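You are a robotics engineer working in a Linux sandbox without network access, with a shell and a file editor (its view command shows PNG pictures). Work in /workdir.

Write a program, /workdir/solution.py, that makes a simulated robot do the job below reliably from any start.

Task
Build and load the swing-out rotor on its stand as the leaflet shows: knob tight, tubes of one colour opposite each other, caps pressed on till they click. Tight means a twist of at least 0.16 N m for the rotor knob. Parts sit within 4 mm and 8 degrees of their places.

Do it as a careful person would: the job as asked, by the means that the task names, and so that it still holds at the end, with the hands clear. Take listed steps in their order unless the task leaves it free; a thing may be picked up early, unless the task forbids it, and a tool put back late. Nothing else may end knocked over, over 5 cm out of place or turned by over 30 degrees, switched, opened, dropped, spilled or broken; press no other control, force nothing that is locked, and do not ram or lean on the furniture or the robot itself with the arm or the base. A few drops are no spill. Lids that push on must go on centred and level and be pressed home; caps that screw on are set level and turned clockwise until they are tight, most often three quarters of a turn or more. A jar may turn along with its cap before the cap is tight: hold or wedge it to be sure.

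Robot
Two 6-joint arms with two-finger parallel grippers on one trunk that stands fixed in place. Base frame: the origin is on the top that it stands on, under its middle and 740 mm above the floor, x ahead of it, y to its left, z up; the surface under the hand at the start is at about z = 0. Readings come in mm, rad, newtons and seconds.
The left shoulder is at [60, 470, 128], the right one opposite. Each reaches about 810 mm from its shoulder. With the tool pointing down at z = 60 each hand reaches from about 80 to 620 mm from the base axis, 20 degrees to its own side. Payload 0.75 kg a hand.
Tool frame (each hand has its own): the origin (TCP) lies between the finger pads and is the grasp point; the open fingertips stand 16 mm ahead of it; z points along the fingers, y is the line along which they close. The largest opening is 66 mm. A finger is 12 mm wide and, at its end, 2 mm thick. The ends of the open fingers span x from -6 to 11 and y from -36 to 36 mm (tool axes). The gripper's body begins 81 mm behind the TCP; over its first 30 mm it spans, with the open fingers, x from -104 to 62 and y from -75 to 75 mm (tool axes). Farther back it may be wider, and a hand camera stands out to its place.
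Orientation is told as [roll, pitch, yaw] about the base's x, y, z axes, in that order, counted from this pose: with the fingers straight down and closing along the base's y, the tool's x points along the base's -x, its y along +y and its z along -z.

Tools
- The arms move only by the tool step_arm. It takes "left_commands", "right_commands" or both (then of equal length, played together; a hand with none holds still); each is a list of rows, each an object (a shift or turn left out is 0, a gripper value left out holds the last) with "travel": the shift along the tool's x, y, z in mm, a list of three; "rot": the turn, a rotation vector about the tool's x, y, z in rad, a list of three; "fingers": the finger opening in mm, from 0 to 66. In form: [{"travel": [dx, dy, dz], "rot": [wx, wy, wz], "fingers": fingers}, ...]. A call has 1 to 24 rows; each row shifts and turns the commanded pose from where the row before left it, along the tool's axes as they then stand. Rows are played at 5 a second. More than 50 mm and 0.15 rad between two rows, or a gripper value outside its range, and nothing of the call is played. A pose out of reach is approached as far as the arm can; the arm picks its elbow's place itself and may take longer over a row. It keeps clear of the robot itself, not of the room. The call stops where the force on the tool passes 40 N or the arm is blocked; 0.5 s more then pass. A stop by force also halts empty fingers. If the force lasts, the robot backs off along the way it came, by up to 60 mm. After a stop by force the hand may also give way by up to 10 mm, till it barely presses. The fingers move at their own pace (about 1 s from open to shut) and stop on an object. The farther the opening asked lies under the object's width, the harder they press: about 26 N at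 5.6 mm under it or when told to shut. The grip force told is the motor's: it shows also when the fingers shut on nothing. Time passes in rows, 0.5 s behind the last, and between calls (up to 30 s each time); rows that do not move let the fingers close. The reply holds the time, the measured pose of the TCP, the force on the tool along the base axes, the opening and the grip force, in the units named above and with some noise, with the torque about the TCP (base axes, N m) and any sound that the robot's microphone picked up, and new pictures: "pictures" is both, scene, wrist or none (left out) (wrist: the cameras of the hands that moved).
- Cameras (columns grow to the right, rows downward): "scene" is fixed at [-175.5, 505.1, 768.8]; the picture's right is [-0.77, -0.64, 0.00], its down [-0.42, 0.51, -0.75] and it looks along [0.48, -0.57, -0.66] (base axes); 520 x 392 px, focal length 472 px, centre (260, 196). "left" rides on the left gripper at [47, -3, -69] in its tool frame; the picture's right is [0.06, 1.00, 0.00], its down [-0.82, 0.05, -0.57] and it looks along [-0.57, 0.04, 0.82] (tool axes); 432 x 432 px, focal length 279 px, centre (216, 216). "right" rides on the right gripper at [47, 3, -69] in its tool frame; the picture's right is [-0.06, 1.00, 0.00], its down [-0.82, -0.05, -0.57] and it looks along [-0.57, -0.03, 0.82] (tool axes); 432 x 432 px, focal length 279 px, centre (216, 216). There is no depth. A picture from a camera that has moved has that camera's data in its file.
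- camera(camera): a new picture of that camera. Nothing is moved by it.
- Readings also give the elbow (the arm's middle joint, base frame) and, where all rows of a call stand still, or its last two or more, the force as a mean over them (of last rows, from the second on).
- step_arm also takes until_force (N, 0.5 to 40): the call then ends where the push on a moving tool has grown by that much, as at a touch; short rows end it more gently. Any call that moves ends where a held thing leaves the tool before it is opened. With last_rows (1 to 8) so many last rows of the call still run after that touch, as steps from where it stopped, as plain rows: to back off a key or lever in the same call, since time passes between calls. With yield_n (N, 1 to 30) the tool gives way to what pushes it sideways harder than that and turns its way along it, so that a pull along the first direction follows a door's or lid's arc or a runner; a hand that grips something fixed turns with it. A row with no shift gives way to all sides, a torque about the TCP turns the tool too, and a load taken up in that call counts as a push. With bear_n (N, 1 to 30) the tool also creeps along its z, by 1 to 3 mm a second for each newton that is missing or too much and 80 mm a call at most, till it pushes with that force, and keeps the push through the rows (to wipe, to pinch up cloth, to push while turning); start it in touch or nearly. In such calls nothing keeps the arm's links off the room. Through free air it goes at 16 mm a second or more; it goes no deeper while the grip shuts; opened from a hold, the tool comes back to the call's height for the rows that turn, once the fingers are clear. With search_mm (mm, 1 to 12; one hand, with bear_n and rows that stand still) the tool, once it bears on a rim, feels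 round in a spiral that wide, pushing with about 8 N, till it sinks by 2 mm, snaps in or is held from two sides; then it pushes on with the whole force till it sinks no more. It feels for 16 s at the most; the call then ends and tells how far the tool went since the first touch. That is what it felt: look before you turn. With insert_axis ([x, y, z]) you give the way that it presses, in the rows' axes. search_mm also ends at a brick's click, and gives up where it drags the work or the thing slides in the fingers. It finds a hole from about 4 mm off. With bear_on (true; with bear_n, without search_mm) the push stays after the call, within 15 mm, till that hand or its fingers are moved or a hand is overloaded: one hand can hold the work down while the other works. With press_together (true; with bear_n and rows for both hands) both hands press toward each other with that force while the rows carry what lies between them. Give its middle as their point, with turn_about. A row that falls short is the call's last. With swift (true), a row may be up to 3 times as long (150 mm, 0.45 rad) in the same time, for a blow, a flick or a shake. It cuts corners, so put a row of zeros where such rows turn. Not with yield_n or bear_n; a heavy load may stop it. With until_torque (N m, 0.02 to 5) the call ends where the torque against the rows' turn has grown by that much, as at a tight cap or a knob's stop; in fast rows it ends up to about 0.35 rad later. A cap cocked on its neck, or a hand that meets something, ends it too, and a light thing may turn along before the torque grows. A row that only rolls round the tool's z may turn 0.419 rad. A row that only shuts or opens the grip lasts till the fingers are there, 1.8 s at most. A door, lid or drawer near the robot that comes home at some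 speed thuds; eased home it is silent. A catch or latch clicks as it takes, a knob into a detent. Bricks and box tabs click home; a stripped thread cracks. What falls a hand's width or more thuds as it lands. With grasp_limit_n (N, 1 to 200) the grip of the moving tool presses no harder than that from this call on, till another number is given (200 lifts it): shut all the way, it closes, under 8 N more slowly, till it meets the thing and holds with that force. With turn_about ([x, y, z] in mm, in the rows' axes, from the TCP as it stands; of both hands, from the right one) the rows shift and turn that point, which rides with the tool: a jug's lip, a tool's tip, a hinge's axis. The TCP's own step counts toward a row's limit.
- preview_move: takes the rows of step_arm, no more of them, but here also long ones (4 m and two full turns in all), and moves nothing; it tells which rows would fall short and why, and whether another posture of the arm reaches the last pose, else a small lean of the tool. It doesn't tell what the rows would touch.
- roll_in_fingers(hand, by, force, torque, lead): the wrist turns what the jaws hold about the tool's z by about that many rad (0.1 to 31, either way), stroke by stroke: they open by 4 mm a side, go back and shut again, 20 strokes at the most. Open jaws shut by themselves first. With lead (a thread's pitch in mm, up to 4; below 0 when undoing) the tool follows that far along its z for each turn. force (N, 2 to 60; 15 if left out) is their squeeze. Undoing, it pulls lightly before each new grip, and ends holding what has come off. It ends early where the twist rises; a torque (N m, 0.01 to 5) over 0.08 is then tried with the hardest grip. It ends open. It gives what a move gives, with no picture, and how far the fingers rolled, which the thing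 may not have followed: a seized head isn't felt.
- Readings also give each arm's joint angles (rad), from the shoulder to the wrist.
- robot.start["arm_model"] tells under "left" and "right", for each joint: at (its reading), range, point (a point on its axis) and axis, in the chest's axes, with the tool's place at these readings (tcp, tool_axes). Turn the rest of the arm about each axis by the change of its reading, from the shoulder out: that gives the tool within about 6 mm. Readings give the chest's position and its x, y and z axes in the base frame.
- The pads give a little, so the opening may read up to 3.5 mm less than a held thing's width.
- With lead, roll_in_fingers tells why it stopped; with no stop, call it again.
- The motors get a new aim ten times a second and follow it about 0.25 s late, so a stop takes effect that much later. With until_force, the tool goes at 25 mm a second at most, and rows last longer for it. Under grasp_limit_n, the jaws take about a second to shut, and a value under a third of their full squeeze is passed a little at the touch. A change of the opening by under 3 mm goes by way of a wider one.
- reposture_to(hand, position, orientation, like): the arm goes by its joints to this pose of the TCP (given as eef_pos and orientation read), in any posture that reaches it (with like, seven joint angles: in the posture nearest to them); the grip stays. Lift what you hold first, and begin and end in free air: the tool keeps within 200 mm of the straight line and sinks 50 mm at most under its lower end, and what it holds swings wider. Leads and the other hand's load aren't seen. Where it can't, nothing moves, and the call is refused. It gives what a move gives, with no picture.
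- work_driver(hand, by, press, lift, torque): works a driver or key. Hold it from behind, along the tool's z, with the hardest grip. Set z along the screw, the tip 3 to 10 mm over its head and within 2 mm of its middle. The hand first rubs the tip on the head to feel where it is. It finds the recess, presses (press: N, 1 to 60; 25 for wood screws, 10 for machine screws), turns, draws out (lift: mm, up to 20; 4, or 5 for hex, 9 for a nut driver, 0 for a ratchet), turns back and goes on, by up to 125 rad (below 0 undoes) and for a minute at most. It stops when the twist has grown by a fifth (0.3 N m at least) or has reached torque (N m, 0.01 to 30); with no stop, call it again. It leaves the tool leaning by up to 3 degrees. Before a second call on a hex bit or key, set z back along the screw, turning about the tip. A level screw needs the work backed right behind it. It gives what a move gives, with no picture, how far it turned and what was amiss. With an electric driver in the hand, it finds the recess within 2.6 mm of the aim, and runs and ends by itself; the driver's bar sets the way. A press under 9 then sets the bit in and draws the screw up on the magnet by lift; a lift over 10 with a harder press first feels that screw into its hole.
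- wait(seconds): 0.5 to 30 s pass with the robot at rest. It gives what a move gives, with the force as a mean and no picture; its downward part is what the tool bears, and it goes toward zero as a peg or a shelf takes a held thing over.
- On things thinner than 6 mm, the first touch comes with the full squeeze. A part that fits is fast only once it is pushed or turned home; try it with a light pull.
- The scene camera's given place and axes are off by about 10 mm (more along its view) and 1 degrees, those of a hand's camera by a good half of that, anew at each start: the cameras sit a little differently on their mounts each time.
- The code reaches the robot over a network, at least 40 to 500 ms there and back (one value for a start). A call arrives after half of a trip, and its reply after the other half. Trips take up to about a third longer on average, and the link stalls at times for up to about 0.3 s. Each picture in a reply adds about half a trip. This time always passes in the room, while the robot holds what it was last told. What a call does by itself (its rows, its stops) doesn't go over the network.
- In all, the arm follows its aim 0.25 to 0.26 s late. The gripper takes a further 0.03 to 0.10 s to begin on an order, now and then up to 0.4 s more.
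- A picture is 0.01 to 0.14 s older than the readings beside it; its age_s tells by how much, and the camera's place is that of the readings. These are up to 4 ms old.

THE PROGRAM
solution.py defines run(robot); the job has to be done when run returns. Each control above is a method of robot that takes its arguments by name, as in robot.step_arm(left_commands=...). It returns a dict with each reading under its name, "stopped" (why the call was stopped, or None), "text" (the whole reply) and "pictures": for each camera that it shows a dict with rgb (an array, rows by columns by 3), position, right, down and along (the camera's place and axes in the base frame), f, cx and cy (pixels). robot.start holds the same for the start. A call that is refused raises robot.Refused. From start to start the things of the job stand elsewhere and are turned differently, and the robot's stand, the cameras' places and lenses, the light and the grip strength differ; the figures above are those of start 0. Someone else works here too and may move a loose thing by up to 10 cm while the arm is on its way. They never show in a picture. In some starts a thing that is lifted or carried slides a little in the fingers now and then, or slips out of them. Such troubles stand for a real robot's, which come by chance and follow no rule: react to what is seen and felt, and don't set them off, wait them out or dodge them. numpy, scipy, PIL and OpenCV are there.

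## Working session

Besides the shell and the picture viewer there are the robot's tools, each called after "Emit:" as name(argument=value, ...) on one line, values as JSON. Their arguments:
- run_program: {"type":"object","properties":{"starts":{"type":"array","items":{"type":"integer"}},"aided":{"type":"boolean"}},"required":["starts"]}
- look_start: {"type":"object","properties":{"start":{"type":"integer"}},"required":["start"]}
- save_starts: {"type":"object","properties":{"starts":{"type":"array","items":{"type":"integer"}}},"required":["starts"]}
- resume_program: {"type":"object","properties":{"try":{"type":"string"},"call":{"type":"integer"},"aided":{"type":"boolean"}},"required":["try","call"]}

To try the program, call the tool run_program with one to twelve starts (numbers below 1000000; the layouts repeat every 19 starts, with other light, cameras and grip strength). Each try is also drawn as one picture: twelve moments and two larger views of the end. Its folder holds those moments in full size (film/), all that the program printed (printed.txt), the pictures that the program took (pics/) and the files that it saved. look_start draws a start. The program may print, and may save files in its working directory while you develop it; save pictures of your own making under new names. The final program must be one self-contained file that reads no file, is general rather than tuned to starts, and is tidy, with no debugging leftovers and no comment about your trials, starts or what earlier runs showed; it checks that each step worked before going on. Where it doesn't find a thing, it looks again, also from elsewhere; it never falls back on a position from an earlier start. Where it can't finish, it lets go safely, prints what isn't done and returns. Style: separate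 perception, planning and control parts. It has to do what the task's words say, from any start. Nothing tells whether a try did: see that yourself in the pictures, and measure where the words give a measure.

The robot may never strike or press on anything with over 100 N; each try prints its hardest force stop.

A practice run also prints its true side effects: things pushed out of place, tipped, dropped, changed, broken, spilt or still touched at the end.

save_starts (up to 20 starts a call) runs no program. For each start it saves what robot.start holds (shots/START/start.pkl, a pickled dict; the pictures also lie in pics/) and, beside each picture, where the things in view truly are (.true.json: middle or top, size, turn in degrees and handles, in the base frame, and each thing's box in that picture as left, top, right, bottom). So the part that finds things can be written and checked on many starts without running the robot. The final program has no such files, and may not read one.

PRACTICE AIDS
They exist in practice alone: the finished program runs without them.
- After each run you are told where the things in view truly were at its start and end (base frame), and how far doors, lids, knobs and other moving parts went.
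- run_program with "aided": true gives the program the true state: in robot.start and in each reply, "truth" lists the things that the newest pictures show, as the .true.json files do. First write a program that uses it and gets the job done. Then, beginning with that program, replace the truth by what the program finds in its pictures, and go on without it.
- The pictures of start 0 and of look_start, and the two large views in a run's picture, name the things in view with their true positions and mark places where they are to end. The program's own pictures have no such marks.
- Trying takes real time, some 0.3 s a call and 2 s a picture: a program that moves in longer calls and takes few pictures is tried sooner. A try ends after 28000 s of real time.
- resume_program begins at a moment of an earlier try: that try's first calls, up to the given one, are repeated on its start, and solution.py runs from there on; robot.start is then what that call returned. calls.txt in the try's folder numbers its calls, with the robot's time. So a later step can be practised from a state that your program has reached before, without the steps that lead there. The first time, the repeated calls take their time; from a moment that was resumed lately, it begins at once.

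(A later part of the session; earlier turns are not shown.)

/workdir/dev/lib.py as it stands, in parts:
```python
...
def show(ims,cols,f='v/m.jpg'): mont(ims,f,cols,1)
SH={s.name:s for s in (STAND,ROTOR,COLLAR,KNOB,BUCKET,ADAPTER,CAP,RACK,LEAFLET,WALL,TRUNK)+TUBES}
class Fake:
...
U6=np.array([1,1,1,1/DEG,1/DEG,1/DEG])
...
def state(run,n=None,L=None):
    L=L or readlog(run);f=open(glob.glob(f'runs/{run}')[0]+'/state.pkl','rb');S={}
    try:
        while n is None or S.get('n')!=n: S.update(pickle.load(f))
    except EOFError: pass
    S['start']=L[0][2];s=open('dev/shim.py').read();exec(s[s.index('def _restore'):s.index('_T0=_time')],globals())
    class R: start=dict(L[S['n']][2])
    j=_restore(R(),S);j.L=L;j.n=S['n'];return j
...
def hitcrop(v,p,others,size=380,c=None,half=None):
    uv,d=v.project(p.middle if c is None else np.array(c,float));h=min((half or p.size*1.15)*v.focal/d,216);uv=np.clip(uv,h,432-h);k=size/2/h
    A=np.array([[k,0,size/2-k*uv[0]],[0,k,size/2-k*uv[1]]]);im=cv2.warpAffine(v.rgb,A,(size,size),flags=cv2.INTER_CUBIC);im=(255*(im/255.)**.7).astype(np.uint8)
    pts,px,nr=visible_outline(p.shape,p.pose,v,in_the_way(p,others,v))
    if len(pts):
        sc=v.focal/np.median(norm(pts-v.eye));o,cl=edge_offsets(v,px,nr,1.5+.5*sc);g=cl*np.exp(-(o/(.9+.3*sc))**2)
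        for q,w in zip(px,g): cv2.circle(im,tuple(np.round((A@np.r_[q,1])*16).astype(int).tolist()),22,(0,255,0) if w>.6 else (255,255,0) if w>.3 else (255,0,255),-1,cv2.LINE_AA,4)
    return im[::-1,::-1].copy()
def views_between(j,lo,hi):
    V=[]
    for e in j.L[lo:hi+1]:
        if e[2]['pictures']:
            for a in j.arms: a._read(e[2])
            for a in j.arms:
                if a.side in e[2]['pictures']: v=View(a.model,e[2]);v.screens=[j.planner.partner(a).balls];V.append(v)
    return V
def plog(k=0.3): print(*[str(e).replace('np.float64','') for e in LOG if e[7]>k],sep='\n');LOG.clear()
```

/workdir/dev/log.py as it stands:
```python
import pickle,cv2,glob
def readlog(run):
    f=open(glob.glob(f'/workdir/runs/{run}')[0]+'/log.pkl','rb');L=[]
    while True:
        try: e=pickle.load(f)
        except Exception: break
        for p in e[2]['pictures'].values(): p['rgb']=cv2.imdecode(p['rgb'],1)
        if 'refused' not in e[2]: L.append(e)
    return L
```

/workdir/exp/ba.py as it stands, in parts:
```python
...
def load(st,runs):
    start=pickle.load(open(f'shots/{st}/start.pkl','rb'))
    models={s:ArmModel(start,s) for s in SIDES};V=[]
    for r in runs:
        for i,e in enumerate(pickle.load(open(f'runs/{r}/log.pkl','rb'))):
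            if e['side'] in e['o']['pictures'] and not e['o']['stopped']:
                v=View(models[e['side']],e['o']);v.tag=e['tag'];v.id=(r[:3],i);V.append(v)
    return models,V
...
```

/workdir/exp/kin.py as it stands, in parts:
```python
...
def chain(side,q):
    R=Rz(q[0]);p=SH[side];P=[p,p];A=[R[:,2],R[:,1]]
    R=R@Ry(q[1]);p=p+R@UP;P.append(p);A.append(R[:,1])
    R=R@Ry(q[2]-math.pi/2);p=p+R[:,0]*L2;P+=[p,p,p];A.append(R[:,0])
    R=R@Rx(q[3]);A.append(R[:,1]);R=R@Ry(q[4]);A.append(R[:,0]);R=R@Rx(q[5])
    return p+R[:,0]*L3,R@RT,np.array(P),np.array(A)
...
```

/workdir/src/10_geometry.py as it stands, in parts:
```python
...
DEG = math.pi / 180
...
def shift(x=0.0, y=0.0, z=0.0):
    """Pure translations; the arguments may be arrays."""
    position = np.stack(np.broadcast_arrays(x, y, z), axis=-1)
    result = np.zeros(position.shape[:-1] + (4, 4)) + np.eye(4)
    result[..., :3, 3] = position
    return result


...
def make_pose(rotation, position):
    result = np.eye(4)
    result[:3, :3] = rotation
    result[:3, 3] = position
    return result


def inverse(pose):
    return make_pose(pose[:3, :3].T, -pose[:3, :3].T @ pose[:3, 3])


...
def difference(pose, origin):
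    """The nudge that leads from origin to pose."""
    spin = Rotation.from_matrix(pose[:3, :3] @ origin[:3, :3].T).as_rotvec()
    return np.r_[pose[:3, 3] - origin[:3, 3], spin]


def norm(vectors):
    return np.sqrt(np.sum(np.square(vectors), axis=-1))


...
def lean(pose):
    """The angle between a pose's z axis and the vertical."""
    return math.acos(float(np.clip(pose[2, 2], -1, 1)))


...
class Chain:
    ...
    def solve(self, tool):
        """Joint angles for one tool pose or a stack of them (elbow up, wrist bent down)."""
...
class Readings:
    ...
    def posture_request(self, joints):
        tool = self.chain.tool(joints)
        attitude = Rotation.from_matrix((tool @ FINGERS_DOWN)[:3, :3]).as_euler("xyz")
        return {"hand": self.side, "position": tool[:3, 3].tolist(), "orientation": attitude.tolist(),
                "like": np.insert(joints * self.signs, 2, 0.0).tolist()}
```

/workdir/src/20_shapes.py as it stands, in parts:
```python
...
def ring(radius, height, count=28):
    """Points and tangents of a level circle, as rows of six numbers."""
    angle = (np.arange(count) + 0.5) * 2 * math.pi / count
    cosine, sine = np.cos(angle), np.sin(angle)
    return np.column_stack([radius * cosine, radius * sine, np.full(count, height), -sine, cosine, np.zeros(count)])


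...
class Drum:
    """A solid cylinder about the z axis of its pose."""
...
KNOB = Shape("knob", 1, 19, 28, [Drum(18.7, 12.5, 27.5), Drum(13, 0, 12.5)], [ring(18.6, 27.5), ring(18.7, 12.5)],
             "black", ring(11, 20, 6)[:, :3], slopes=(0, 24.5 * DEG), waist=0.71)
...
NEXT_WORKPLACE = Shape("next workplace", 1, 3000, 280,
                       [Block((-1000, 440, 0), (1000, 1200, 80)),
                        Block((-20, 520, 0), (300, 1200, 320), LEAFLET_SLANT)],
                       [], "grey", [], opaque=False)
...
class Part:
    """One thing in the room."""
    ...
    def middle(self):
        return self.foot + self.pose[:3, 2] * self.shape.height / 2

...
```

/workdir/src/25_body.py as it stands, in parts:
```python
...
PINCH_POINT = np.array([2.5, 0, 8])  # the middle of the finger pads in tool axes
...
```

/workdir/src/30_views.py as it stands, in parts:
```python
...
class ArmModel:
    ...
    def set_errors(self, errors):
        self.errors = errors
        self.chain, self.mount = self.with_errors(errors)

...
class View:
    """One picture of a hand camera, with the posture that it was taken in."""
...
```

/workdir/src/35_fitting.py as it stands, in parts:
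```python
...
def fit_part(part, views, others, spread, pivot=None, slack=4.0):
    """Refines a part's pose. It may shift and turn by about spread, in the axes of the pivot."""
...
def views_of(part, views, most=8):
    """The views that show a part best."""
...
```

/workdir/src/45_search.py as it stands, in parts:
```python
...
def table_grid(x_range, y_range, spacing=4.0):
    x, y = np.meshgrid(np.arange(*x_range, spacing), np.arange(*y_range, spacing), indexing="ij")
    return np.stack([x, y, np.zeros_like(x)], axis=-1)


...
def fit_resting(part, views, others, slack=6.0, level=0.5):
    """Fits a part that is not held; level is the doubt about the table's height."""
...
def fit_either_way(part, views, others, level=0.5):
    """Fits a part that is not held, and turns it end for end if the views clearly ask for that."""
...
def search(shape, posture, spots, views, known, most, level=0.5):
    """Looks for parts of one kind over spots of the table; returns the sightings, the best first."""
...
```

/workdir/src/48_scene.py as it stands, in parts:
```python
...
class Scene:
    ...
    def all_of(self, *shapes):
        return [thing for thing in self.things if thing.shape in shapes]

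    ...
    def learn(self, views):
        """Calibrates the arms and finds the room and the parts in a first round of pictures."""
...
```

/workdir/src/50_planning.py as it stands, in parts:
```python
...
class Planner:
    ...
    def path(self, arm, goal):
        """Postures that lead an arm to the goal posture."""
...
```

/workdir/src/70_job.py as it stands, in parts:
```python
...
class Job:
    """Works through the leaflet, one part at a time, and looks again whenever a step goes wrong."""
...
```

```bash
cd /workdir && cat src/60_control.py; cat dev/ed.py dev/heldbench.py
```

```text
# ======================================================================================
# Control
# ======================================================================================

class LagModel:
    """Learns how far each joint comes to rest from its command, through weight and friction."""

    def __init__(self):
        # For each joint: sag per load, friction, friction per load, and a slowly wandering rest.
        self.terms = np.zeros((6, 4))
        self.terms[1:3, 0] = 0.002, 0.004
        self.terms[:, 1] = -0.004, -0.005, -0.007, -0.001, -0.002, -0.005
        self.doubt = np.tile(np.diag([0.002, 0.002, 0.001, 0.002]) ** 2, (6, 1, 1))

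    @staticmethod
    def _causes(chain, joints, way):
        """For each joint, the quantities that its terms are multiplied by."""
        upper, fore, tool = chain.frames(joints)
        wrist = apply(fore, [300, 0, 0])
        masses = [(8.2, apply(upper, [40, 0, 205])), (5.2, apply(fore, [140, 0, 0])),
                  (6.9, apply(tool, [-12, 0, -108]))]
        load = np.zeros(6)
        for joint, pivot, borne in ((1, upper[:3, 3], masses), (2, fore[:3, 3], masses[1:]), (4, wrist, masses[2:])):
            load[joint] = sum(weight * np.cross(UP, at - pivot) @ upper[:3, 1] for weight, at in borne) / 1000
        return np.column_stack([load, way, way * np.abs(load), np.ones(6)])

    def lag(self, chain, joints, way):
        return (self._causes(chain, joints, way) * self.terms).sum(axis=1)

    def surprise(self, chain, joints, way, lag):
        """How far a lag puts the hand from where it was expected."""
        miss = chain.jacobian(joints) @ (lag - self.lag(chain, joints, way))
        return max(norm(miss[:3]), 250 * norm(miss[3:]))

    def learn(self, chain, joints, way, lag, travel):
        """One Kalman step for each joint that has moved clearly one way."""
        self.doubt[:, 3, 3] += 0.001**2 + 0.003**2 * min(norm(travel), 1.0)
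        for joint, causes in enumerate(self._causes(chain, joints, way)):
            if abs(way[joint]) > 0.99:
                gain = self.doubt[joint] @ causes / (causes @ self.doubt[joint] @ causes + 0.002**2)
                self.terms[joint] += gain * np.clip(lag[joint] - causes @ self.terms[joint], -0.03, 0.03)
                self.doubt[joint] -= np.outer(gain, causes @ self.doubt[joint])

    def load_changed(self):
        self.doubt[[1, 2, 4], 3, 3] += 0.006**2

    def command_renewed(self):
        self.terms[:, 3] = 0
        self.doubt[:, 3, 3] += 0.006**2


class Arm:
    """Moves one arm in terms of joint angles and true poses."""

    ROWS_PER_CALL = 24
    STILL = {"travel": [0.0, 0.0, 0.0]}
    SOFTNESS = np.array([12, 5.5, 4, 12, 8, 20]) * 1e-6  # of the joints, in rad for each N mm

    def __init__(self, robot, side):
        self.robot, self.side = robot, side
        self.model = ArmModel(robot.start, side)
        self.told = self.model.readings.chain
        self.lags = LagModel()
        self.way = np.zeros(6)  # which way each joint moved last
        self.load = None  # the part in the fingers
        self.hold = np.eye(4)  # its pose in tool axes
        self.heard_click = False
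        self._read(robot.start)
        self.command = self.joints.copy()  # the motors' aim
        self.relabel = np.zeros(6)  # how far from that aim the robot counts its rows since a stop
        self.command_known = False
        self.command_fresh = False  # no move has been made since it was given

    @property
    def tool(self):
        return self.model.chain.tool(self.joints)

    @property
    def shoulder(self):
        return self.model.chain.shoulder[:3, 3]

    @property
    def balls(self):
        return arm_balls(self.model.chain, self.joints, self.opening)

    def _read(self, reply):
        self.reply = reply
        self.joints = self.model.readings.joints(reply)
        self.opening = reply[self.side + "_gripper_width"]
        self.twist = reply[self.side + "_torque"][2]
        self.heard_click |= any(sound in str(reply.get("heard")) for sound in ("click", "snap"))
        if self.load:
            self.load.pose = self.tool @ self.hold

    def _step(self, rows, **options):
        """Plays rows, and raises if the arm was stopped by force or has lost its load."""
        lag = self.joints - self.command
        self._read(self.robot.step_arm(**{self.side + "_commands": rows}, **options))
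        self.command_known &= not self.reply["stopped"] and "out of reach" not in self.reply["text"]
        if self.reply["stopped"]:
            self.command, self.relabel = self.joints - lag, lag
        if self.load and not self.grips(self.load.shape):
            name, self.load = self.load.shape.name, None
            raise Slip(f"the {name} slipped out of the fingers")
        if self.reply["stopped"] and "torque grew" not in self.reply["text"]:
            raise Trouble(f"the {self.side} arm was stopped: {self.reply['stopped']}")

    def grips(self, shape):
        """Whether the fingers stand as far apart as they do on such a part."""
        return -7 < self.opening - HANDLING[shape].width < 3

    def take_hold_of_command(self):
        """Gives the arm, in free air, an absolute command from which relative rows can be counted."""
        if not self.command_known:
            self.lags.command_renewed()
            command = self._command_for(self.joints)
            try:
                self._read(self.robot.reposture_to(**self.model.readings.posture_request(command)))
            except self.robot.Refused:
                return
            self.command, self.relabel = command, np.zeros(6)
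            self.command_known = self.command_fresh = True

    def _command_for(self, joints):
        return np.clip(joints - self.lags.lag(self.told, joints, self.way), Chain.LOWER - 0.03, Chain.UPPER + 0.03)

    def send(self, commands, **options):
        """Plays joint commands as they are, one row each; tells whether all were played."""
        for first in range(0, len(commands), self.ROWS_PER_CALL):
            batch = np.array(commands[first:first + self.ROWS_PER_CALL])
            tools = self.told.tool(np.vstack([self.command, batch]) + self.relabel)
            steps = [difference(inverse(a) @ b, np.eye(4)) for a, b in zip(tools, tools[1:])]
            try:
                self._step([{"travel": step[:3].tolist(), "rot": step[3:].tolist()} for step in steps], **options)
            finally:
                if not self.reply["stopped"]:
                    self.command = batch[-1]
            if self.reply["stopped"]:
                return False
        return True

    def follow(self, postures, pace=40.0, free=True):
        """Goes through postures at up to pace mm a row; in free air it learns its lag."""
        start = self.joints
        corners = np.vstack([start, postures])
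        fine = np.vstack([start] + [np.linspace(a, b, 21)[1:] for a, b in zip(corners, corners[1:])])
        tools = self.told.tool(fine)
        spin = Rotation.from_matrix(tools[1:, :3, :3] @ tools[:-1, :3, :3].transpose(0, 2, 1)).magnitude()
        effort = np.maximum(norm(np.diff(tools[:, :3, 3], axis=0)), 330 * spin)
        progress = np.r_[0, np.cumsum(effort + 1e-6)]
        strides = [0.3 * pace]
        while sum(strides) < progress[-1]:
            strides.insert(len(strides) // 2, min(0.3 + 0.35 * (len(strides) // 2), 1) * pace)
        stops = np.cumsum(strides) * progress[-1] / sum(strides)
        commands, last = [self.command], start
        for joints in np.column_stack([np.interp(stops, progress, column) for column in fine.T]):
            self.way = np.clip(self.way + (joints - last) / 0.0012, -1, 1)
            command, last = self._command_for(joints), joints
            step = difference(*self.told.tool(np.array([command, commands[-1]]) + self.relabel))
            pieces = math.ceil(max(norm(step[:3]) / 48, norm(step[3:]) / 0.144, 1e-9))
            commands += list(np.linspace(commands[-1], command, pieces + 1)[1:])
        self.send(commands[1:])
        if free and self.command_known:
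            self._learn_lag(self.joints - start)

    def _learn_lag(self, travel):
        """Learns from where the arm came to rest, unless the robot has evidently altered the command."""
        state = self.told, self.joints, self.way, self.joints - self.command
        if self.lags.surprise(*state) > 7: note('SURPRISE', self.side, self.lags.surprise(*state), self.command_fresh, bool(self.load))  #dbg
        if self.command_fresh or self.lags.surprise(*state) < (12 if self.load else 8):
            self.lags.learn(*state, travel)
        else:
            self.command_known = False
        self.command_fresh = False

    def glide(self, tool, pace=20.0, free=True):
        """Moves the tool along a straight line."""
        start = self.tool
        step = difference(tool, start)
        shares = np.linspace(0, 1, 2 + int(norm(step[:3]) / 6))[1:]
        postures = self.model.chain.solve(np.array([nudge(start, share * step) for share in shares]))
        if Chain.slack(postures).min() < -0.03:
            raise NoWay(f"a pose is out of the {self.side} arm's reach")
        self.follow(postures, pace, free)

    def roll(self, angle, stride=0.4, **options):
        """Rolls the hand about its fingers' line; tells whether it got all the way."""
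        self.way[5] = np.sign(angle)
        goal = self.command + [0, 0, 0, 0, 0, angle]
        return self.send(np.linspace(self.command, goal, math.ceil(abs(angle) / stride) + 1)[1:], **options)

    def bear_down(self, force):
        """Winds the soft joints up until the tool presses straight down with about this force."""
        torques = self.told.jacobian(self.joints)[2] * -force
        self.way = np.where(np.abs(torques) > 200, np.sign(torques), self.way)
        goal = self._command_for(self.joints) + self.SOFTNESS * torques
        self.send([*np.linspace(self.command, goal, 4)[1:], goal, goal])

    def grip(self, opening):
        self._step([{"fingers": float(min(opening, WIDE_OPEN))}, self.STILL])

    def look(self):
        self._step([self.STILL], pictures="wrist")
        return View(self.model, self.reply)


def sub(f,*pairs):
    import glob
    f=glob.glob(f'/workdir/src/{f}*')[0] if f.isdigit() else f
    s=open(f).read()
    for a,b in zip(pairs[::2],pairs[1::2]):
        assert a in s,(f,a);s=s.replace(a,b)
    open(f,'w').write(s)
def between(f,a,b,new):
    import glob
    f=glob.glob(f'/workdir/src/{f}*')[0] if f.isdigit() else f
    s=open(f).read();i=s.index(a);j=s.index(b,i+1) if b else len(s)
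    open(f,'w').write(s[:i]+new+s[j:])
exec(open('/workdir/dev/lib.py').read())
def one(run):
    L=readlog(run);out=[]
    for n,k in events(run,sys.argv[1]):
        j=state(run,n-1,L);a=[a for a in j.arms if a.load][0];p=a.load;V=views_at(j,n-1,n);f=j.scene.fit_held(p,a.tool,V);h=HANDLING[p.shape].pinches[0]
        d=difference(inverse(a.tool)@f.pose@shift(z=h),a.hold@shift(z=h))*U6
        out.append(f"{'|' if k==0 else ''}{f.support*100:.0f}"+(f"[{n} {d.round().astype(int)}]" if norm(d[:3])>3 or norm(d[3:])>3.5 else ''))
    print(run,' '.join(out),flush=True)
from multiprocessing import Pool
Pool(2,maxtasksperchild=1).map(one,[os.path.basename(d) for p in sys.argv[2:] for d in sorted(glob.glob('runs/'+p))],1)
```

```bash
cd /workdir && cat > exp/cen.py <<'E'
exec(open('/workdir/dev/lib.py').read())
R=[]
for d in sorted(glob.glob('runs/02[1235]_*')):
    f=open(d+'/state.pkl','rb');prev=[None,None];cur=[None,None]
    while True:
        try: S=pickle.load(f)
        except Exception: break
        for i,a in enumerate(S['arms']):
            if a['load'] is None: cur[i]=None;continue
            name,pose=S['things'][a['load']][:2];h=a['v']['hold'];sh=SH[name]
            # y of the axis point nearest the TCP
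            ax=h[:3,2];p=h[:3,3];q=p-ax*(p@ax)
            if cur[i] is None: cur[i]=[d[5:],S['n'],name,round(lean(pose)/DEG),q[1],None,q[0],None,h]
            elif cur[i][5] is None and not np.allclose(h,cur[i][8]): cur[i][5]=q[1];cur[i][7]=q[0];R.append(cur[i])
A=np.array([(r[4],r[5],r[6],r[7]) for r in R])
print(len(A),A.mean(0),A.std(0),np.polyfit(A[:,0],A[:,1],1),np.polyfit(A[:,2],A[:,3],1),PINCH_POINT)
for r in R:
    if abs(r[4])>2.5 or abs(r[5])>2: print(r[:4],np.round(r[4:8],1))
E
OMP_NUM_THREADS=1 python exp/cen.py
```

```text
576 [0.04 0.05 1.54 1.67] [0.84 0.42 1.85 1.91] [0.36 0.04] [1.   0.13] [2.5 0.  8. ]
['022_start83', 145, 'collar', 0] [2.8 1.  3.3 3.8]
['022_start85', 253, 'collar', 0] [2.6 0.8 1.7 2.1]
['022_start87', 573, 'cap', 0] [-3.6 -3.5  2.9  3.7]
['023_start97', 580, 'bucket', 0] [ 2.7  1.8 -0.2 -1.1]
['025_start102', 191, 'collar', 0] [6.  5.9 2.9 4. ]
```

```bash
cd /workdir && cat > exp/kn2.py <<'E'
exec(open('/workdir/dev/lib.py').read())
cases=[('020_start68',[173,264,286,367,479,568]),('020_start70',[263,283,456]),('021_start75',[435,546,565]),('021_start78',[610,831,852,872]),('023_start98',[505,626,646]),('019_start64',[376])]
D=[]
for run,cs in cases:
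    L=readlog(run)
    for c in cs:
        j=state(run,c,L)
        V=views_between(j,c-1,c)
        K=j.scene.all_of(KNOB)
        if not K: j2=state(run,c-1,L);K=j2.scene.all_of(KNOB)
        k=K[0]
        V.sort(key=lambda v:norm(v.eye-k.middle))
        for v in V: v.screens=[]
        D.append((run,c,k.pose,V))
pickle.dump(D,open('exp/knobs.pkl','wb'))
E
OMP_NUM_THREADS=1 python exp/kn2.py; cat > exp/kn3.py <<'E'
exec(open('/workdir/dev/lib.py').read())
D=pickle.load(open('exp/knobs.pkl','rb'))
K2=replace(KNOB,edges=KNOB.edges+[ring(12.7,0.2,20),ring(5.2,0,10)])
ims=[]
for run,c,pose,V in D:
    v=V[0]
    f0=fit_resting(Part(KNOB,pose),[v],[]);f=fit_resting(Part(K2,pose),[v],[])
    im=hitcrop(v,Part(K2,f.pose),[],300,half=30)
    cv2.putText(im,f'{run[-2:]} {c} l{lean(f.pose)/DEG:.0f} {f0.support:.2f} {f.support:.2f}',(2,296),0,.5,(255,255,0),1,cv2.LINE_AA)
    ims.append(im)
show(ims,5)
E
OMP_NUM_THREADS=1 python exp/kn3.py
```

```text
(no output)
```

View /workdir/v/m.jpg

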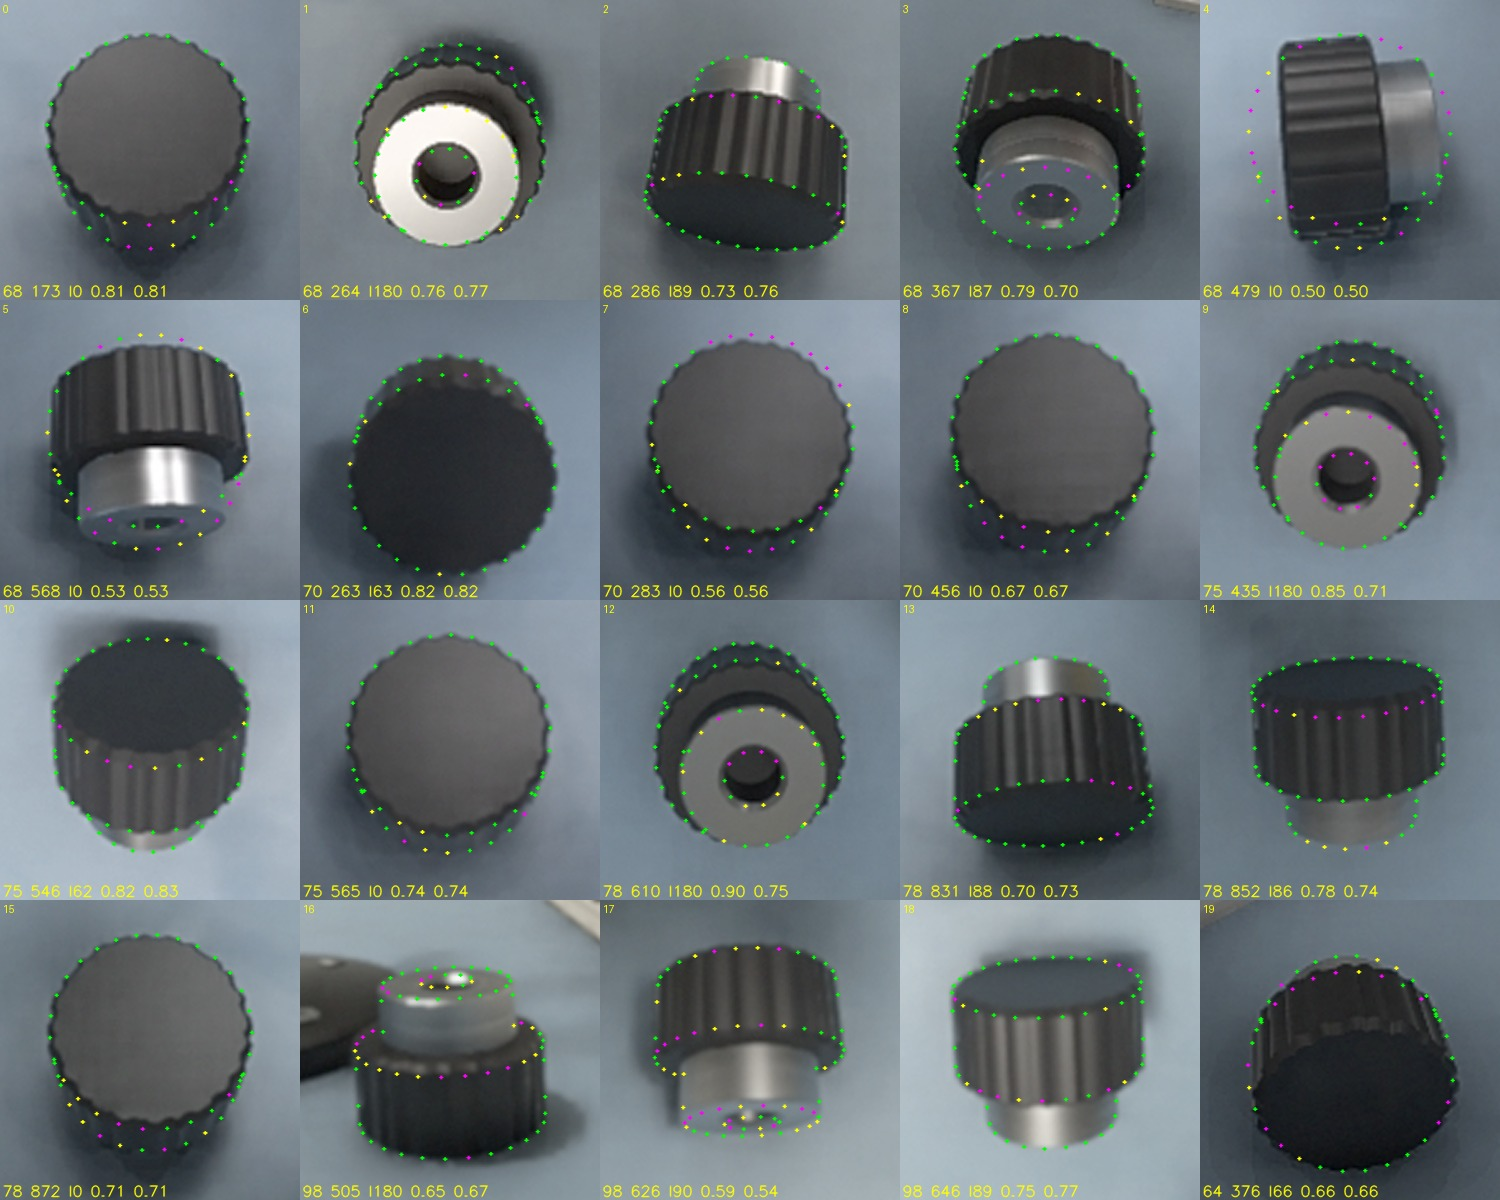

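```bash
cd /workdir && cat > exp/kn4.py <<'E'
exec(open('/workdir/dev/lib.py').read())
D=[d for d in pickle.load(open('exp/knobs.pkl','rb')) if d[1] not in(479,568)]
def mk(p):
    rt,zt,rl,zl,rb,zb,ro=p
    return replace(KNOB,solids=[Drum(rl,zl,zt),Drum(rb,zb,zl)],edges=[ring(rt,zt),ring(rl,zl),ring(rb,zb,20),ring(ro,zb,10)])
def score(p,det=False):
    K=mk(p);S=[]
    for run,c,pose,V in D:
        k=Part(K,pose@shift(z=.5));f=fit_part(k,V[:1],[],[5,5,1.5,.03,.03,.1],shift(*k.middle),4);S.append(f.support)
        if det: print(run,c,round(f.support,2),Part(K,f.pose).middle[2].round(1),round(lean(f.pose)/DEG))
    return np.mean(S)
for i,(run,c,pose,V) in enumerate(D): D[i]=(run,c,fit_resting(Part(KNOB,pose),V[:1],[]).pose,V)
p=np.array([18.6,26.8,18.7,11.5,12.9,0.1,5.6]);b=score(p);print(b)
for st in (.4,.2,.2):
    for i in (0,1,2,3,4,6):
        for s in (st,-st):
            while True:
                q=p.copy();q[i]+=s;c=score(q)
                if c>b+.001: p,b=q,c
                else: break
    print(p,b,flush=True)
score(p,True)
E
OMP_NUM_THREADS=1 python exp/kn4.py
```

```text
0.7928294588177086
[18.6 27.2 18.7 11.5 12.9  0.1  6. ] 0.8069605656901927
[18.6 27.2 18.7 11.3 13.1  0.1  6.2] 0.81518444373757
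[18.6 27.2 18.9 11.3 13.3  0.1  6.4] 0.8229507292205981
020_start68 173 0.79 13.5 0
020_start68 264 0.89 13.1 179
020_start68 286 0.89 19.1 88
020_start68 367 0.82 19.3 87
020_start70 263 0.82 17.5 63
020_start70 283 0.72 14.0 0
020_start70 456 0.79 14.0 1
021_start75 435 0.89 13.8 180
021_start75 546 0.82 16.7 62
021_start75 565 0.85 13.9 0
021_start78 610 0.91 14.3 180
021_start78 831 0.87 18.4 88
021_start78 852 0.88 18.3 87
021_start78 872 0.76 14.0 0
023_start98 505 0.81 14.0 180
023_start98 626 0.8 19.3 90
023_start98 646 0.86 18.7 88
019_start64 376 0.64 17.0 65
```

```bash
cd /workdir && sed -n 85,178p src/10_geometry.py; cat src/25_body.py; ls runs/024_start102/pics/*.png | xargs -n1 basename | sed 's/.png//; s/_left/L/; s/_right/R/' | tr '\n' ' ' | cut -c1-2600
```

```text
def levelled(pose, height):
    """A nearly upright pose made plumb about the point of its axis at that height."""
    return shift(*apply(pose, [0, 0, height]) - height * UP) @ turn("z", bearing(pose[:, 0]))


FINGERS_DOWN = turn("y", math.pi)


def hand_attitude(heading, tilt, roll=0.0):
    """Fingers down and rolled about the vertical, then tilted to point toward a heading."""
    return turn("z", heading) @ turn("y", -np.asarray(tilt)) @ turn("z", roll) @ FINGERS_DOWN


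class Chain:
    """Kinematics of one arm: waist, shoulder, elbow, forearm roll, wrist pitch, wrist roll."""

    LOWER = np.array([-3.0, -1.75, 0.33, -2.9, 0.22, -2.97])
    UPPER = np.array([3.0, 1.17, 3.00, 2.9, 2.12, 2.97])
    LINK = 300.0
    ELBOW_SETBACK = 59.55
    HAND_LENGTH = 199.75

    def __init__(self, shoulder, offsets=(0.0,) * 6):
        self.shoulder = shoulder
        self.offsets = np.array(offsets)

    def frames(self, joints):
        """Poses of the upper arm, the forearm and the tool."""
        q = np.moveaxis(joints + self.offsets, -1, 0)
        upper = self.shoulder @ turn("z", q[0]) @ turn("y", q[1])
        fore = upper @ shift(self.ELBOW_SETBACK, 0, self.LINK) @ turn("y", q[2] - math.pi / 2)
        wrist = fore @ shift(self.LINK) @ turn("x", q[3]) @ turn("y", q[4]) @ turn("x", q[5])
        return upper, fore, wrist @ shift(self.HAND_LENGTH) @ turn("y", math.pi / 2)

    def tool(self, joints):
        return self.frames(joints)[2]

    def solve(self, tool):
        """Joint angles for one tool pose or a stack of them (elbow up, wrist bent down)."""
        local = inverse(self.shoulder) @ tool
        x, y, z = np.moveaxis(local[..., :3, 3] - self.HAND_LENGTH * local[..., :3, 2], -1, 0)
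        upper, fore = math.hypot(self.ELBOW_SETBACK, self.LINK), self.LINK
        setback = math.atan2(self.ELBOW_SETBACK, self.LINK)
        cosine = np.clip((x * x + y * y + z * z - upper**2 - fore**2) / (2 * upper * fore), -1, 1)
        bend = np.arccos(cosine)
        waist = np.arctan2(y, x)
        rise = np.arctan2(np.hypot(x, y), z) - np.arctan2(fore * np.sin(bend), upper + fore * cosine)
        rest = turn("y", math.pi / 2 - rise - bend) @ turn("z", -waist) @ local @ turn("y", -math.pi / 2)
        joints = [waist, rise - setback, bend + setback,
                  np.arctan2(rest[..., 1, 0], -rest[..., 2, 0]),
                  np.arccos(np.clip(rest[..., 0, 0], -1, 1)),
                  np.arctan2(rest[..., 0, 1], rest[..., 0, 2])]
        return np.stack(joints, axis=-1) - self.offsets

    @classmethod
    def slack(cls, joints):
        """How far the joints stay from their limits; below 0 the pose is out of reach."""
        return np.minimum(joints - cls.LOWER, cls.UPPER - joints).min(axis=-1)

    def jacobian(self, joints):
        tools = self.tool(joints + np.vstack([np.zeros(6), 1e-5 * np.eye(6)]))
        return np.array([difference(tool, tools[0]) for tool in tools[1:]]).T / 1e-5


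class Readings:
    """Translates between one arm's raw readings and joint angles."""

    def __init__(self, start, side):
        self.side = side
        model = start["arm_model"][side]
        self.chain = Chain(shift(*np.add(model["point"][1], [0, 0, start["chest position"][2]])))
        mirror = model["axis"][0][2]
        self.signs = np.array([mirror, 1, 1, mirror, 1, mirror])

    def tool(self, reply):
        attitude = Rotation.from_euler("xyz", reply[self.side + "_orientation"]).as_matrix()
        return make_pose(attitude, reply[self.side + "_eef_pos"]) @ FINGERS_DOWN

    def joints(self, reply):
        """The coarsely told joint angles, sharpened by the finely told tool pose."""
        told = np.delete(reply[self.side + "_joint angles"], 2) * self.signs
        weight = np.array([10, 10, 10, 2000, 2000, 2000.0])
        system = np.vstack([self.chain.jacobian(told) * weight[:, None], 700 * np.eye(6)])
        error = np.r_[difference(self.tool(reply), self.chain.tool(told)) * weight, np.zeros(6)]
        return told + np.linalg.lstsq(system, error, rcond=None)[0]

    def posture_request(self, joints):
        tool = self.chain.tool(joints)
        attitude = Rotation.from_matrix((tool @ FINGERS_DOWN)[:3, :3]).as_euler("xyz")
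        return {"hand": self.side, "position": tool[:3, 3].tolist(), "orientation": attitude.tolist(),
                "like": np.insert(joints * self.signs, 2, 0.0).tolist()}


# ======================================================================================
# Geometry: the robot's body
# ======================================================================================

WIDE_OPEN = 66.0
PINCH_POINT = np.array([2.5, 0, 8])  # the middle of the finger pads in tool axes

# Balls (x, y, z, radius) that cover the links, with room to spare everywhere but at the fingers.
FINGER_BALLS = np.array([(1, 1, 14, 2), (6, 1, 14, 2), (-0.5, 3, 7, 3.5), (6.5, 3, 7, 3.5),
                         (-2, 4.5, -1, 5.5), (7, 4.5, -1, 5.5), (-5, 7, -12, 8), (9, 7, -12, 8),
                         (-9, 9, -25, 11), (11, 9, -25, 11), (-15, 12, -41, 14), (15, 12, -41, 14),
                         (-17, 13, -60, 17), (17, 13, -60, 17)])
HAND_BALLS = np.array([(x, y, -87, 23) for x in (-17, 12) for y in (-62, -31, 0, 31, 62)]
                      + [(-95, 0, -112, 38), (-55, 0, -115, 35), (50, 0, -82, 22), (0, 0, -120, 40),
                         (0, 0, -155, 46), (0, 0, -200, 42)])
FOREARM_BALLS = np.array([(x, 0, 0, 40) for x in range(45, 300, 45)])
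UPPER_ARM_BALLS = np.array([(0, 0, z, 38) for z in (160, 200, 240)]
                           + [(x, y, z, r) for x, z, r in ((10, 285, 30), (60, 300, 34)) for y in (-30, 30)])
ARM_BASES = shift(60, np.array([-470, 470]))
TRUNK = Shape("trunk", 1, 600, 900,
              [Drum(52, 0, 45), Drum(34, 0, 95), Drum(22, 0, 900, shift(3, 0, 70) @ turn("y", -17 * DEG))]
              + [solid for base in ARM_BASES
                 for solid in (Drum(102, 0, 22, base), Block((-260, -100, 0), (0, 100, 22), base),
                               Drum(68, 0, 160, base), Block((-260, -60, 0), (0, 60, 80), base))],
              [], "dark", [])
# The room that the robot's own controller keeps free round the bases of its arms.
BERTH = Shape("berth", 1, 600, 102, [Drum(radius, 0, height, base) for base in ARM_BASES
                                     for radius, height in ((117, 85), (104, 102))], [], "dark", [])


@dataclass
class Balls:
    """A body made of balls."""

    centres: np.ndarray
    radii: np.ndarray

    def hides(self, points, eye):
        along = points - eye
        share = np.clip((self.centres - eye) @ along.T / np.sum(along**2, axis=1), 0, 1)
        return np.any(norm(eye + share[..., None] * along - self.centres[:, None]) < self.radii[:, None], axis=0)

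    def distance(self, points):
        return np.min(cdist(points, self.centres) - self.radii, axis=1)


def arm_balls(chain, joints, opening):
    """The balls of an arm in one posture, or in each of a stack of postures."""
    upper, fore, tool = chain.frames(joints)
    finger = FINGER_BALLS + [0, opening / 2, 0, 0]
    links = [(tool, finger), (tool, finger * [1, -1, 1, 1]), (tool, HAND_BALLS),
             (fore, FOREARM_BALLS), (upper, UPPER_ARM_BALLS)]
    return Balls(np.concatenate([apply(frame, balls[:, :3]) for frame, balls in links], axis=-2),
                 np.concatenate([balls[:, 3] for _, balls in links]))


000L 000R 000_scene 009L 012L 014L 017L 019L 022L 025L 027L 030L 032L 035L 037L 040L 043L 045L 049R 052R 054R 057R 060R 062R 065R 067R 070R 072R 075R 078R 080R 083R 085R 087R 090R 092R 095R 099R 1005L 1006R 1011L 1012R 104L 1059L 105R 1060R 1064L 1065R 1081L 1083L 1085L 1087L 1089L 1091L 1093L 1095L 1097L 1099L 1101L 1103L 1105L 1108L 1110L 1113R 1115R 1117R 1119R 1121R 1123R 1125R 1127R 1129R 1131R 1133R 1135R 1137R 1139R 1141R 1143R 1145R 1147R 1149R 1152R 1157L 1158R 115L 1165L 1166R 116R 1172L 1173R 1176L 1177R 1184L 1185R 1188L 1189R 1197L 1198R 1210L 1211R 1216L 1217R 1220L 1221R 1229L 1230R 1236L 1237R 123L 1241L 1242R 1245L 1246R 124R 1254L 1255R 1264L 1265R 1269L 1270R 1273L 1274R 1282L 1283R 1289L 128L 1290R 1294L 1295R 129R 1301L 1302R 1309L 1310R 1319L 1320R 1324L 1325R 1329L 1330R 1339L 1340R 1346L 1347R 1351L 1352R 1355L 1356R 1363L 1364R 1370L 1371R 1375L 1376R 1379L 137L 1380R 1388L 1389R 138R 1398L 1399R 1403L 1404R 1407L 1408R 1415L 1416R 1422L 1423R 1427L 1428R 1431L 1432R 1439L 1440R 1449L 144L 1450R 1454L 1455R 145R 1464L 1465R 1470L 1471R 1474L 1475R 1486L 1487R 1493L 1494R 1498L 1499R 149L 1502L 1503R 150R 1511L 1512R 1518L 1519R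 1523L 1524R 1527L 1528R 1535L 1536R 1545L 1546R 1550L 1551R 1554L 1555R 1563L 1564R 1570L 1571R 1575L 1576R 1580L 1581R 1589L 158L 1590R 1595L 1596R 159R 1602L 1603R 1606L 1607R 1615L 1616R 1621L 1622R 1629L 1630R 1633L 1634R 1641L 1642R 1647L 1648R 1656L 1657R 165L 1660L 1661R 1669L 166R 1670R 1675L 1676R 1681L 1682R 1684L 1686R 1688R 1690L 170L 171R 178L 180L 182L 184L 186L 189L 191L 193L 195L 198L 200L 202L 204L 206L 209L 212R 214R 216R 218R 221R 223R 225R 227R 229R 231R 234R 236R 238R 240R 242R 244R 246R 249R 251R 254R 259L 260R 267L 268R 275L 276R 279L 280R 290L 291R 304L 305R 309L 310R 314L 315R 324L 325R 331L 332R 336L 337R 342L 343R 350L 351R 357L 358R 362L 363R 378L 381L 383L 385L 387L 389L 391L 393L 395L 397L 399L 402L 404L 408L 410L 413R 415R 417R 419R 422R 425R 427R 429R 431R 433R 435R 437R 439R 441R 443R 445R 448R 450R 452R 455R 459R 461L 463R 465L 468R 470R 473R 477R 479R 482R 488L 489R 495L 497L 499L 501L 503L 505L 507L 509L 512L 514L 516L 518L 520L 522L 524L 527R 529R 531R 533R 536R 538R 541R 543R 545R 547R 549R 551R 553R 555R 557R 559R 561R 563R 565R 568R 574L 575R 589L 591L 593L 595L 597L 599L 601L 604L 606L 608L 610L 612L 614L 616L 618L 621R 623R 625R 627R 629R 631R 633R 635R 637R 640R 642R 644R 646R 648R 650R 652R 654R 656R 658R 661R 666L 667R 673L 675L 677L 679L 681L 683L 685L 687L 689L 691L 693L 695L 697L 699L 701L 705R 707R 709R 711R 713R 715R 717R 719R 721R 723R 725R 727R 729R 731R 
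```

Emit:
save_starts(starts=[102])

```text
shots/102: start.pkl, pics/000_scene.true.json, pics/000_right.true.json, pics/000_left.true.json
```

```bash
cd /workdir && cat >> dev/lib.py <<'E'
def pic_views(run,M,lo,hi):
    """views from the pics of a run that has no log"""
    import json
    V=[]
    for f in sorted(glob.glob(f'runs/{run}/pics/*t.json'),key=lambda f:int(os.path.basename(f).split('_')[0])):
        n,side=os.path.basename(f)[:-5].split('_');n=int(n)
        if lo<=n<=hi:
            c=json.load(open(f));m=M[side];c['rgb']=cv2.imread(f[:-4]+'png')[...,::-1]
            ax=Rotation.from_matrix(np.column_stack([c['right'],c['down'],c['along']])).as_matrix()
            tool=make_pose(ax,c['position'])@inverse(m.told_mount);q=m.readings.chain.solve(tool);r=m.readings.posture_request(q)
            v=View(m,{'pictures':{side:c},side+'_joint angles':r['like'],side+'_eef_pos':r['position'],side+'_orientation':r['orientation'],side+'_gripper_width':66.});v.n=n;V.append(v)
    return V
E
cat > exp/r102.py <<'E'
exec(open('/workdir/dev/lib.py').read())
run='024_start102';j=Job(Fake(102));M={a.side:a.model for a in j.arms}
j.scene.learn(pic_views(run,M,1,99))
pickle.dump(([(a.model.errors,a.model.table_colour) for a in j.arms],[(p.shape.name,p.pose) for p in j.scene.things]),open('exp/r102.pkl','wb'))
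E
OMP_NUM_THREADS=1 python exp/r102.py
cat > exp/r102b.py <<'E'
exec(open('/workdir/dev/lib.py').read())
run='024_start102';j=Job(Fake(102));M={a.side:a.model for a in j.arms}
E,T=pickle.load(open('exp/r102.pkl','rb'));SH['next workplace']=NEXT_WORKPLACE
for a,(e,c) in zip(j.arms,E): a.model.set_errors(e);a.model.table_colour=c
known=[Part(SH[n],p) for n,p in T if n in('trunk','leaflet','wall','stand')]
spots=table_grid((-40,200),(-50,220)).reshape(-1,3);ims=[]
for lo,hi,c in((378,482,489),(495,568,575),(589,661,667),(673,745,752),(755,826,832)):
    V=pic_views(run,M,lo,hi);S=[]
    for po in('upright','lying','inverted'): S+=search(KNOB,po,spots,V,known,3)
    plog(.42);S.sort(key=lambda s:-s.support);k=S[0].part
    W=sorted(pic_views(run,M,c-3,c+1),key=lambda v:norm(v.eye-k.middle))
    if W:
        f=fit_either_way(k,W[:1],known);print(W[0].n,'refit',difference(f.pose,k.pose)*U6,f.support)
        ims+=[hitcrop(W[0],k,known,300,half=40),hitcrop(W[0],Part(KNOB,f.pose),known,300,half=40)]+[hitcrop(v,k,known,300,half=40) for v in views_of(k,V)[:3]]
show(ims,5)
E
OMP_NUM_THREADS=1 python exp/r102b.py
```

```text
('knob', 'upright', 77, 63, 14, (0.17), (0.33), (0.48), 0)
('knob', 'lying', 79, 65, 19, (0.22), (0.52), (0.66), 88)
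('knob', 'inverted', 145, -51, 15, (0.36), (0.46), (0.54), 180)
('knob', 'inverted', 83, 64, 14, (0.23), (0.27), (0.49), 180)
488 refit [ 2.9  -3.28  0.18  0.22 -0.33 -1.77] 0.5183860556706507
('knob', 'upright', 77, 63, 14, (0.19), (0.33), (0.55), 0)
('knob', 'upright', 147, -51, 13, (0.18), (0.37), (0.43), 0)
('knob', 'lying', 80, 66, 19, (0.24), (0.52), (0.77), 90)
('knob', 'inverted', 146, -51, 14, (0.36), (0.49), (0.55), 180)
('knob', 'inverted', 83, 64, 14, (0.24), (0.25), (0.58), 180)
('knob', 'inverted', 176, -53, 14, (0.14), (0.14), (0.45), 180)
574 refit [ 0.84 -0.39  0.19 -0.17  0.25  0.53] 0.6191770354322202
('knob', 'upright', 147, -51, 13, (0.19), (0.38), (0.45), 0)
('knob', 'upright', 77, 63, 14, (0.18), (0.3), (0.55), 0)
('knob', 'lying', 70, 59, 19, (0.21), (0.48), (0.7), 91)
('knob', 'inverted', 146, -51, 14, (0.36), (0.48), (0.56), 180)
('knob', 'inverted', 83, 64, 14, (0.23), (0.22), (0.57), 180)
('knob', 'inverted', 174, -51, 14, (0.13), (0.17), (0.47), 180)
666 refit [-0.46 -1.05 -0.02 -0.01  0.02 -9.48] 0.43697140387206407
('knob', 'upright', 147, -51, 14, (0.19), (0.37), (0.43), 0)
('knob', 'upright', 77, 63, 14, (0.16), (0.29), (0.55), 0)
('knob', 'lying', 80, 66, 19, (0.22), (0.53), (0.77), 89)
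('knob', 'inverted', 146, -51, 14, (0.35), (0.49), (0.57), 180)
('knob', 'inverted', 83, 64, 14, (0.23), (0.24), (0.58), 180)
('knob', 'inverted', 175, -51, 14, (0.11), (0.15), (0.48), 180)
749 refit [-0.26  0.52  0.11  0.19 -0.3   0.79] 0.4698234862487407
('knob', 'upright', 147, -52, 14, (0.19), (0.37), (0.43), 0)
('knob', 'upright', 77, 63, 14, (0.17), (0.32), (0.56), 0)
('knob', 'upright', 179, -49, 14, (0.08), (0.14), (0.44), 0)
('knob', 'lying', 80, 66, 19, (0.22), (0.53), (0.78), 89)
('knob', 'inverted', 146, -51, 14, (0.35), (0.49), (0.56), 180)
('knob', 'inverted', 83, 63, 14, (0.23), (0.23), (0.54), 180)
('knob', 'inverted', 173, -51, 14, (0.13), (0.19), (0.48), 180)
832 refit [-0.22 -0.69  0.6   0.09 -0.13  0.36] 0.7470088263601378
```

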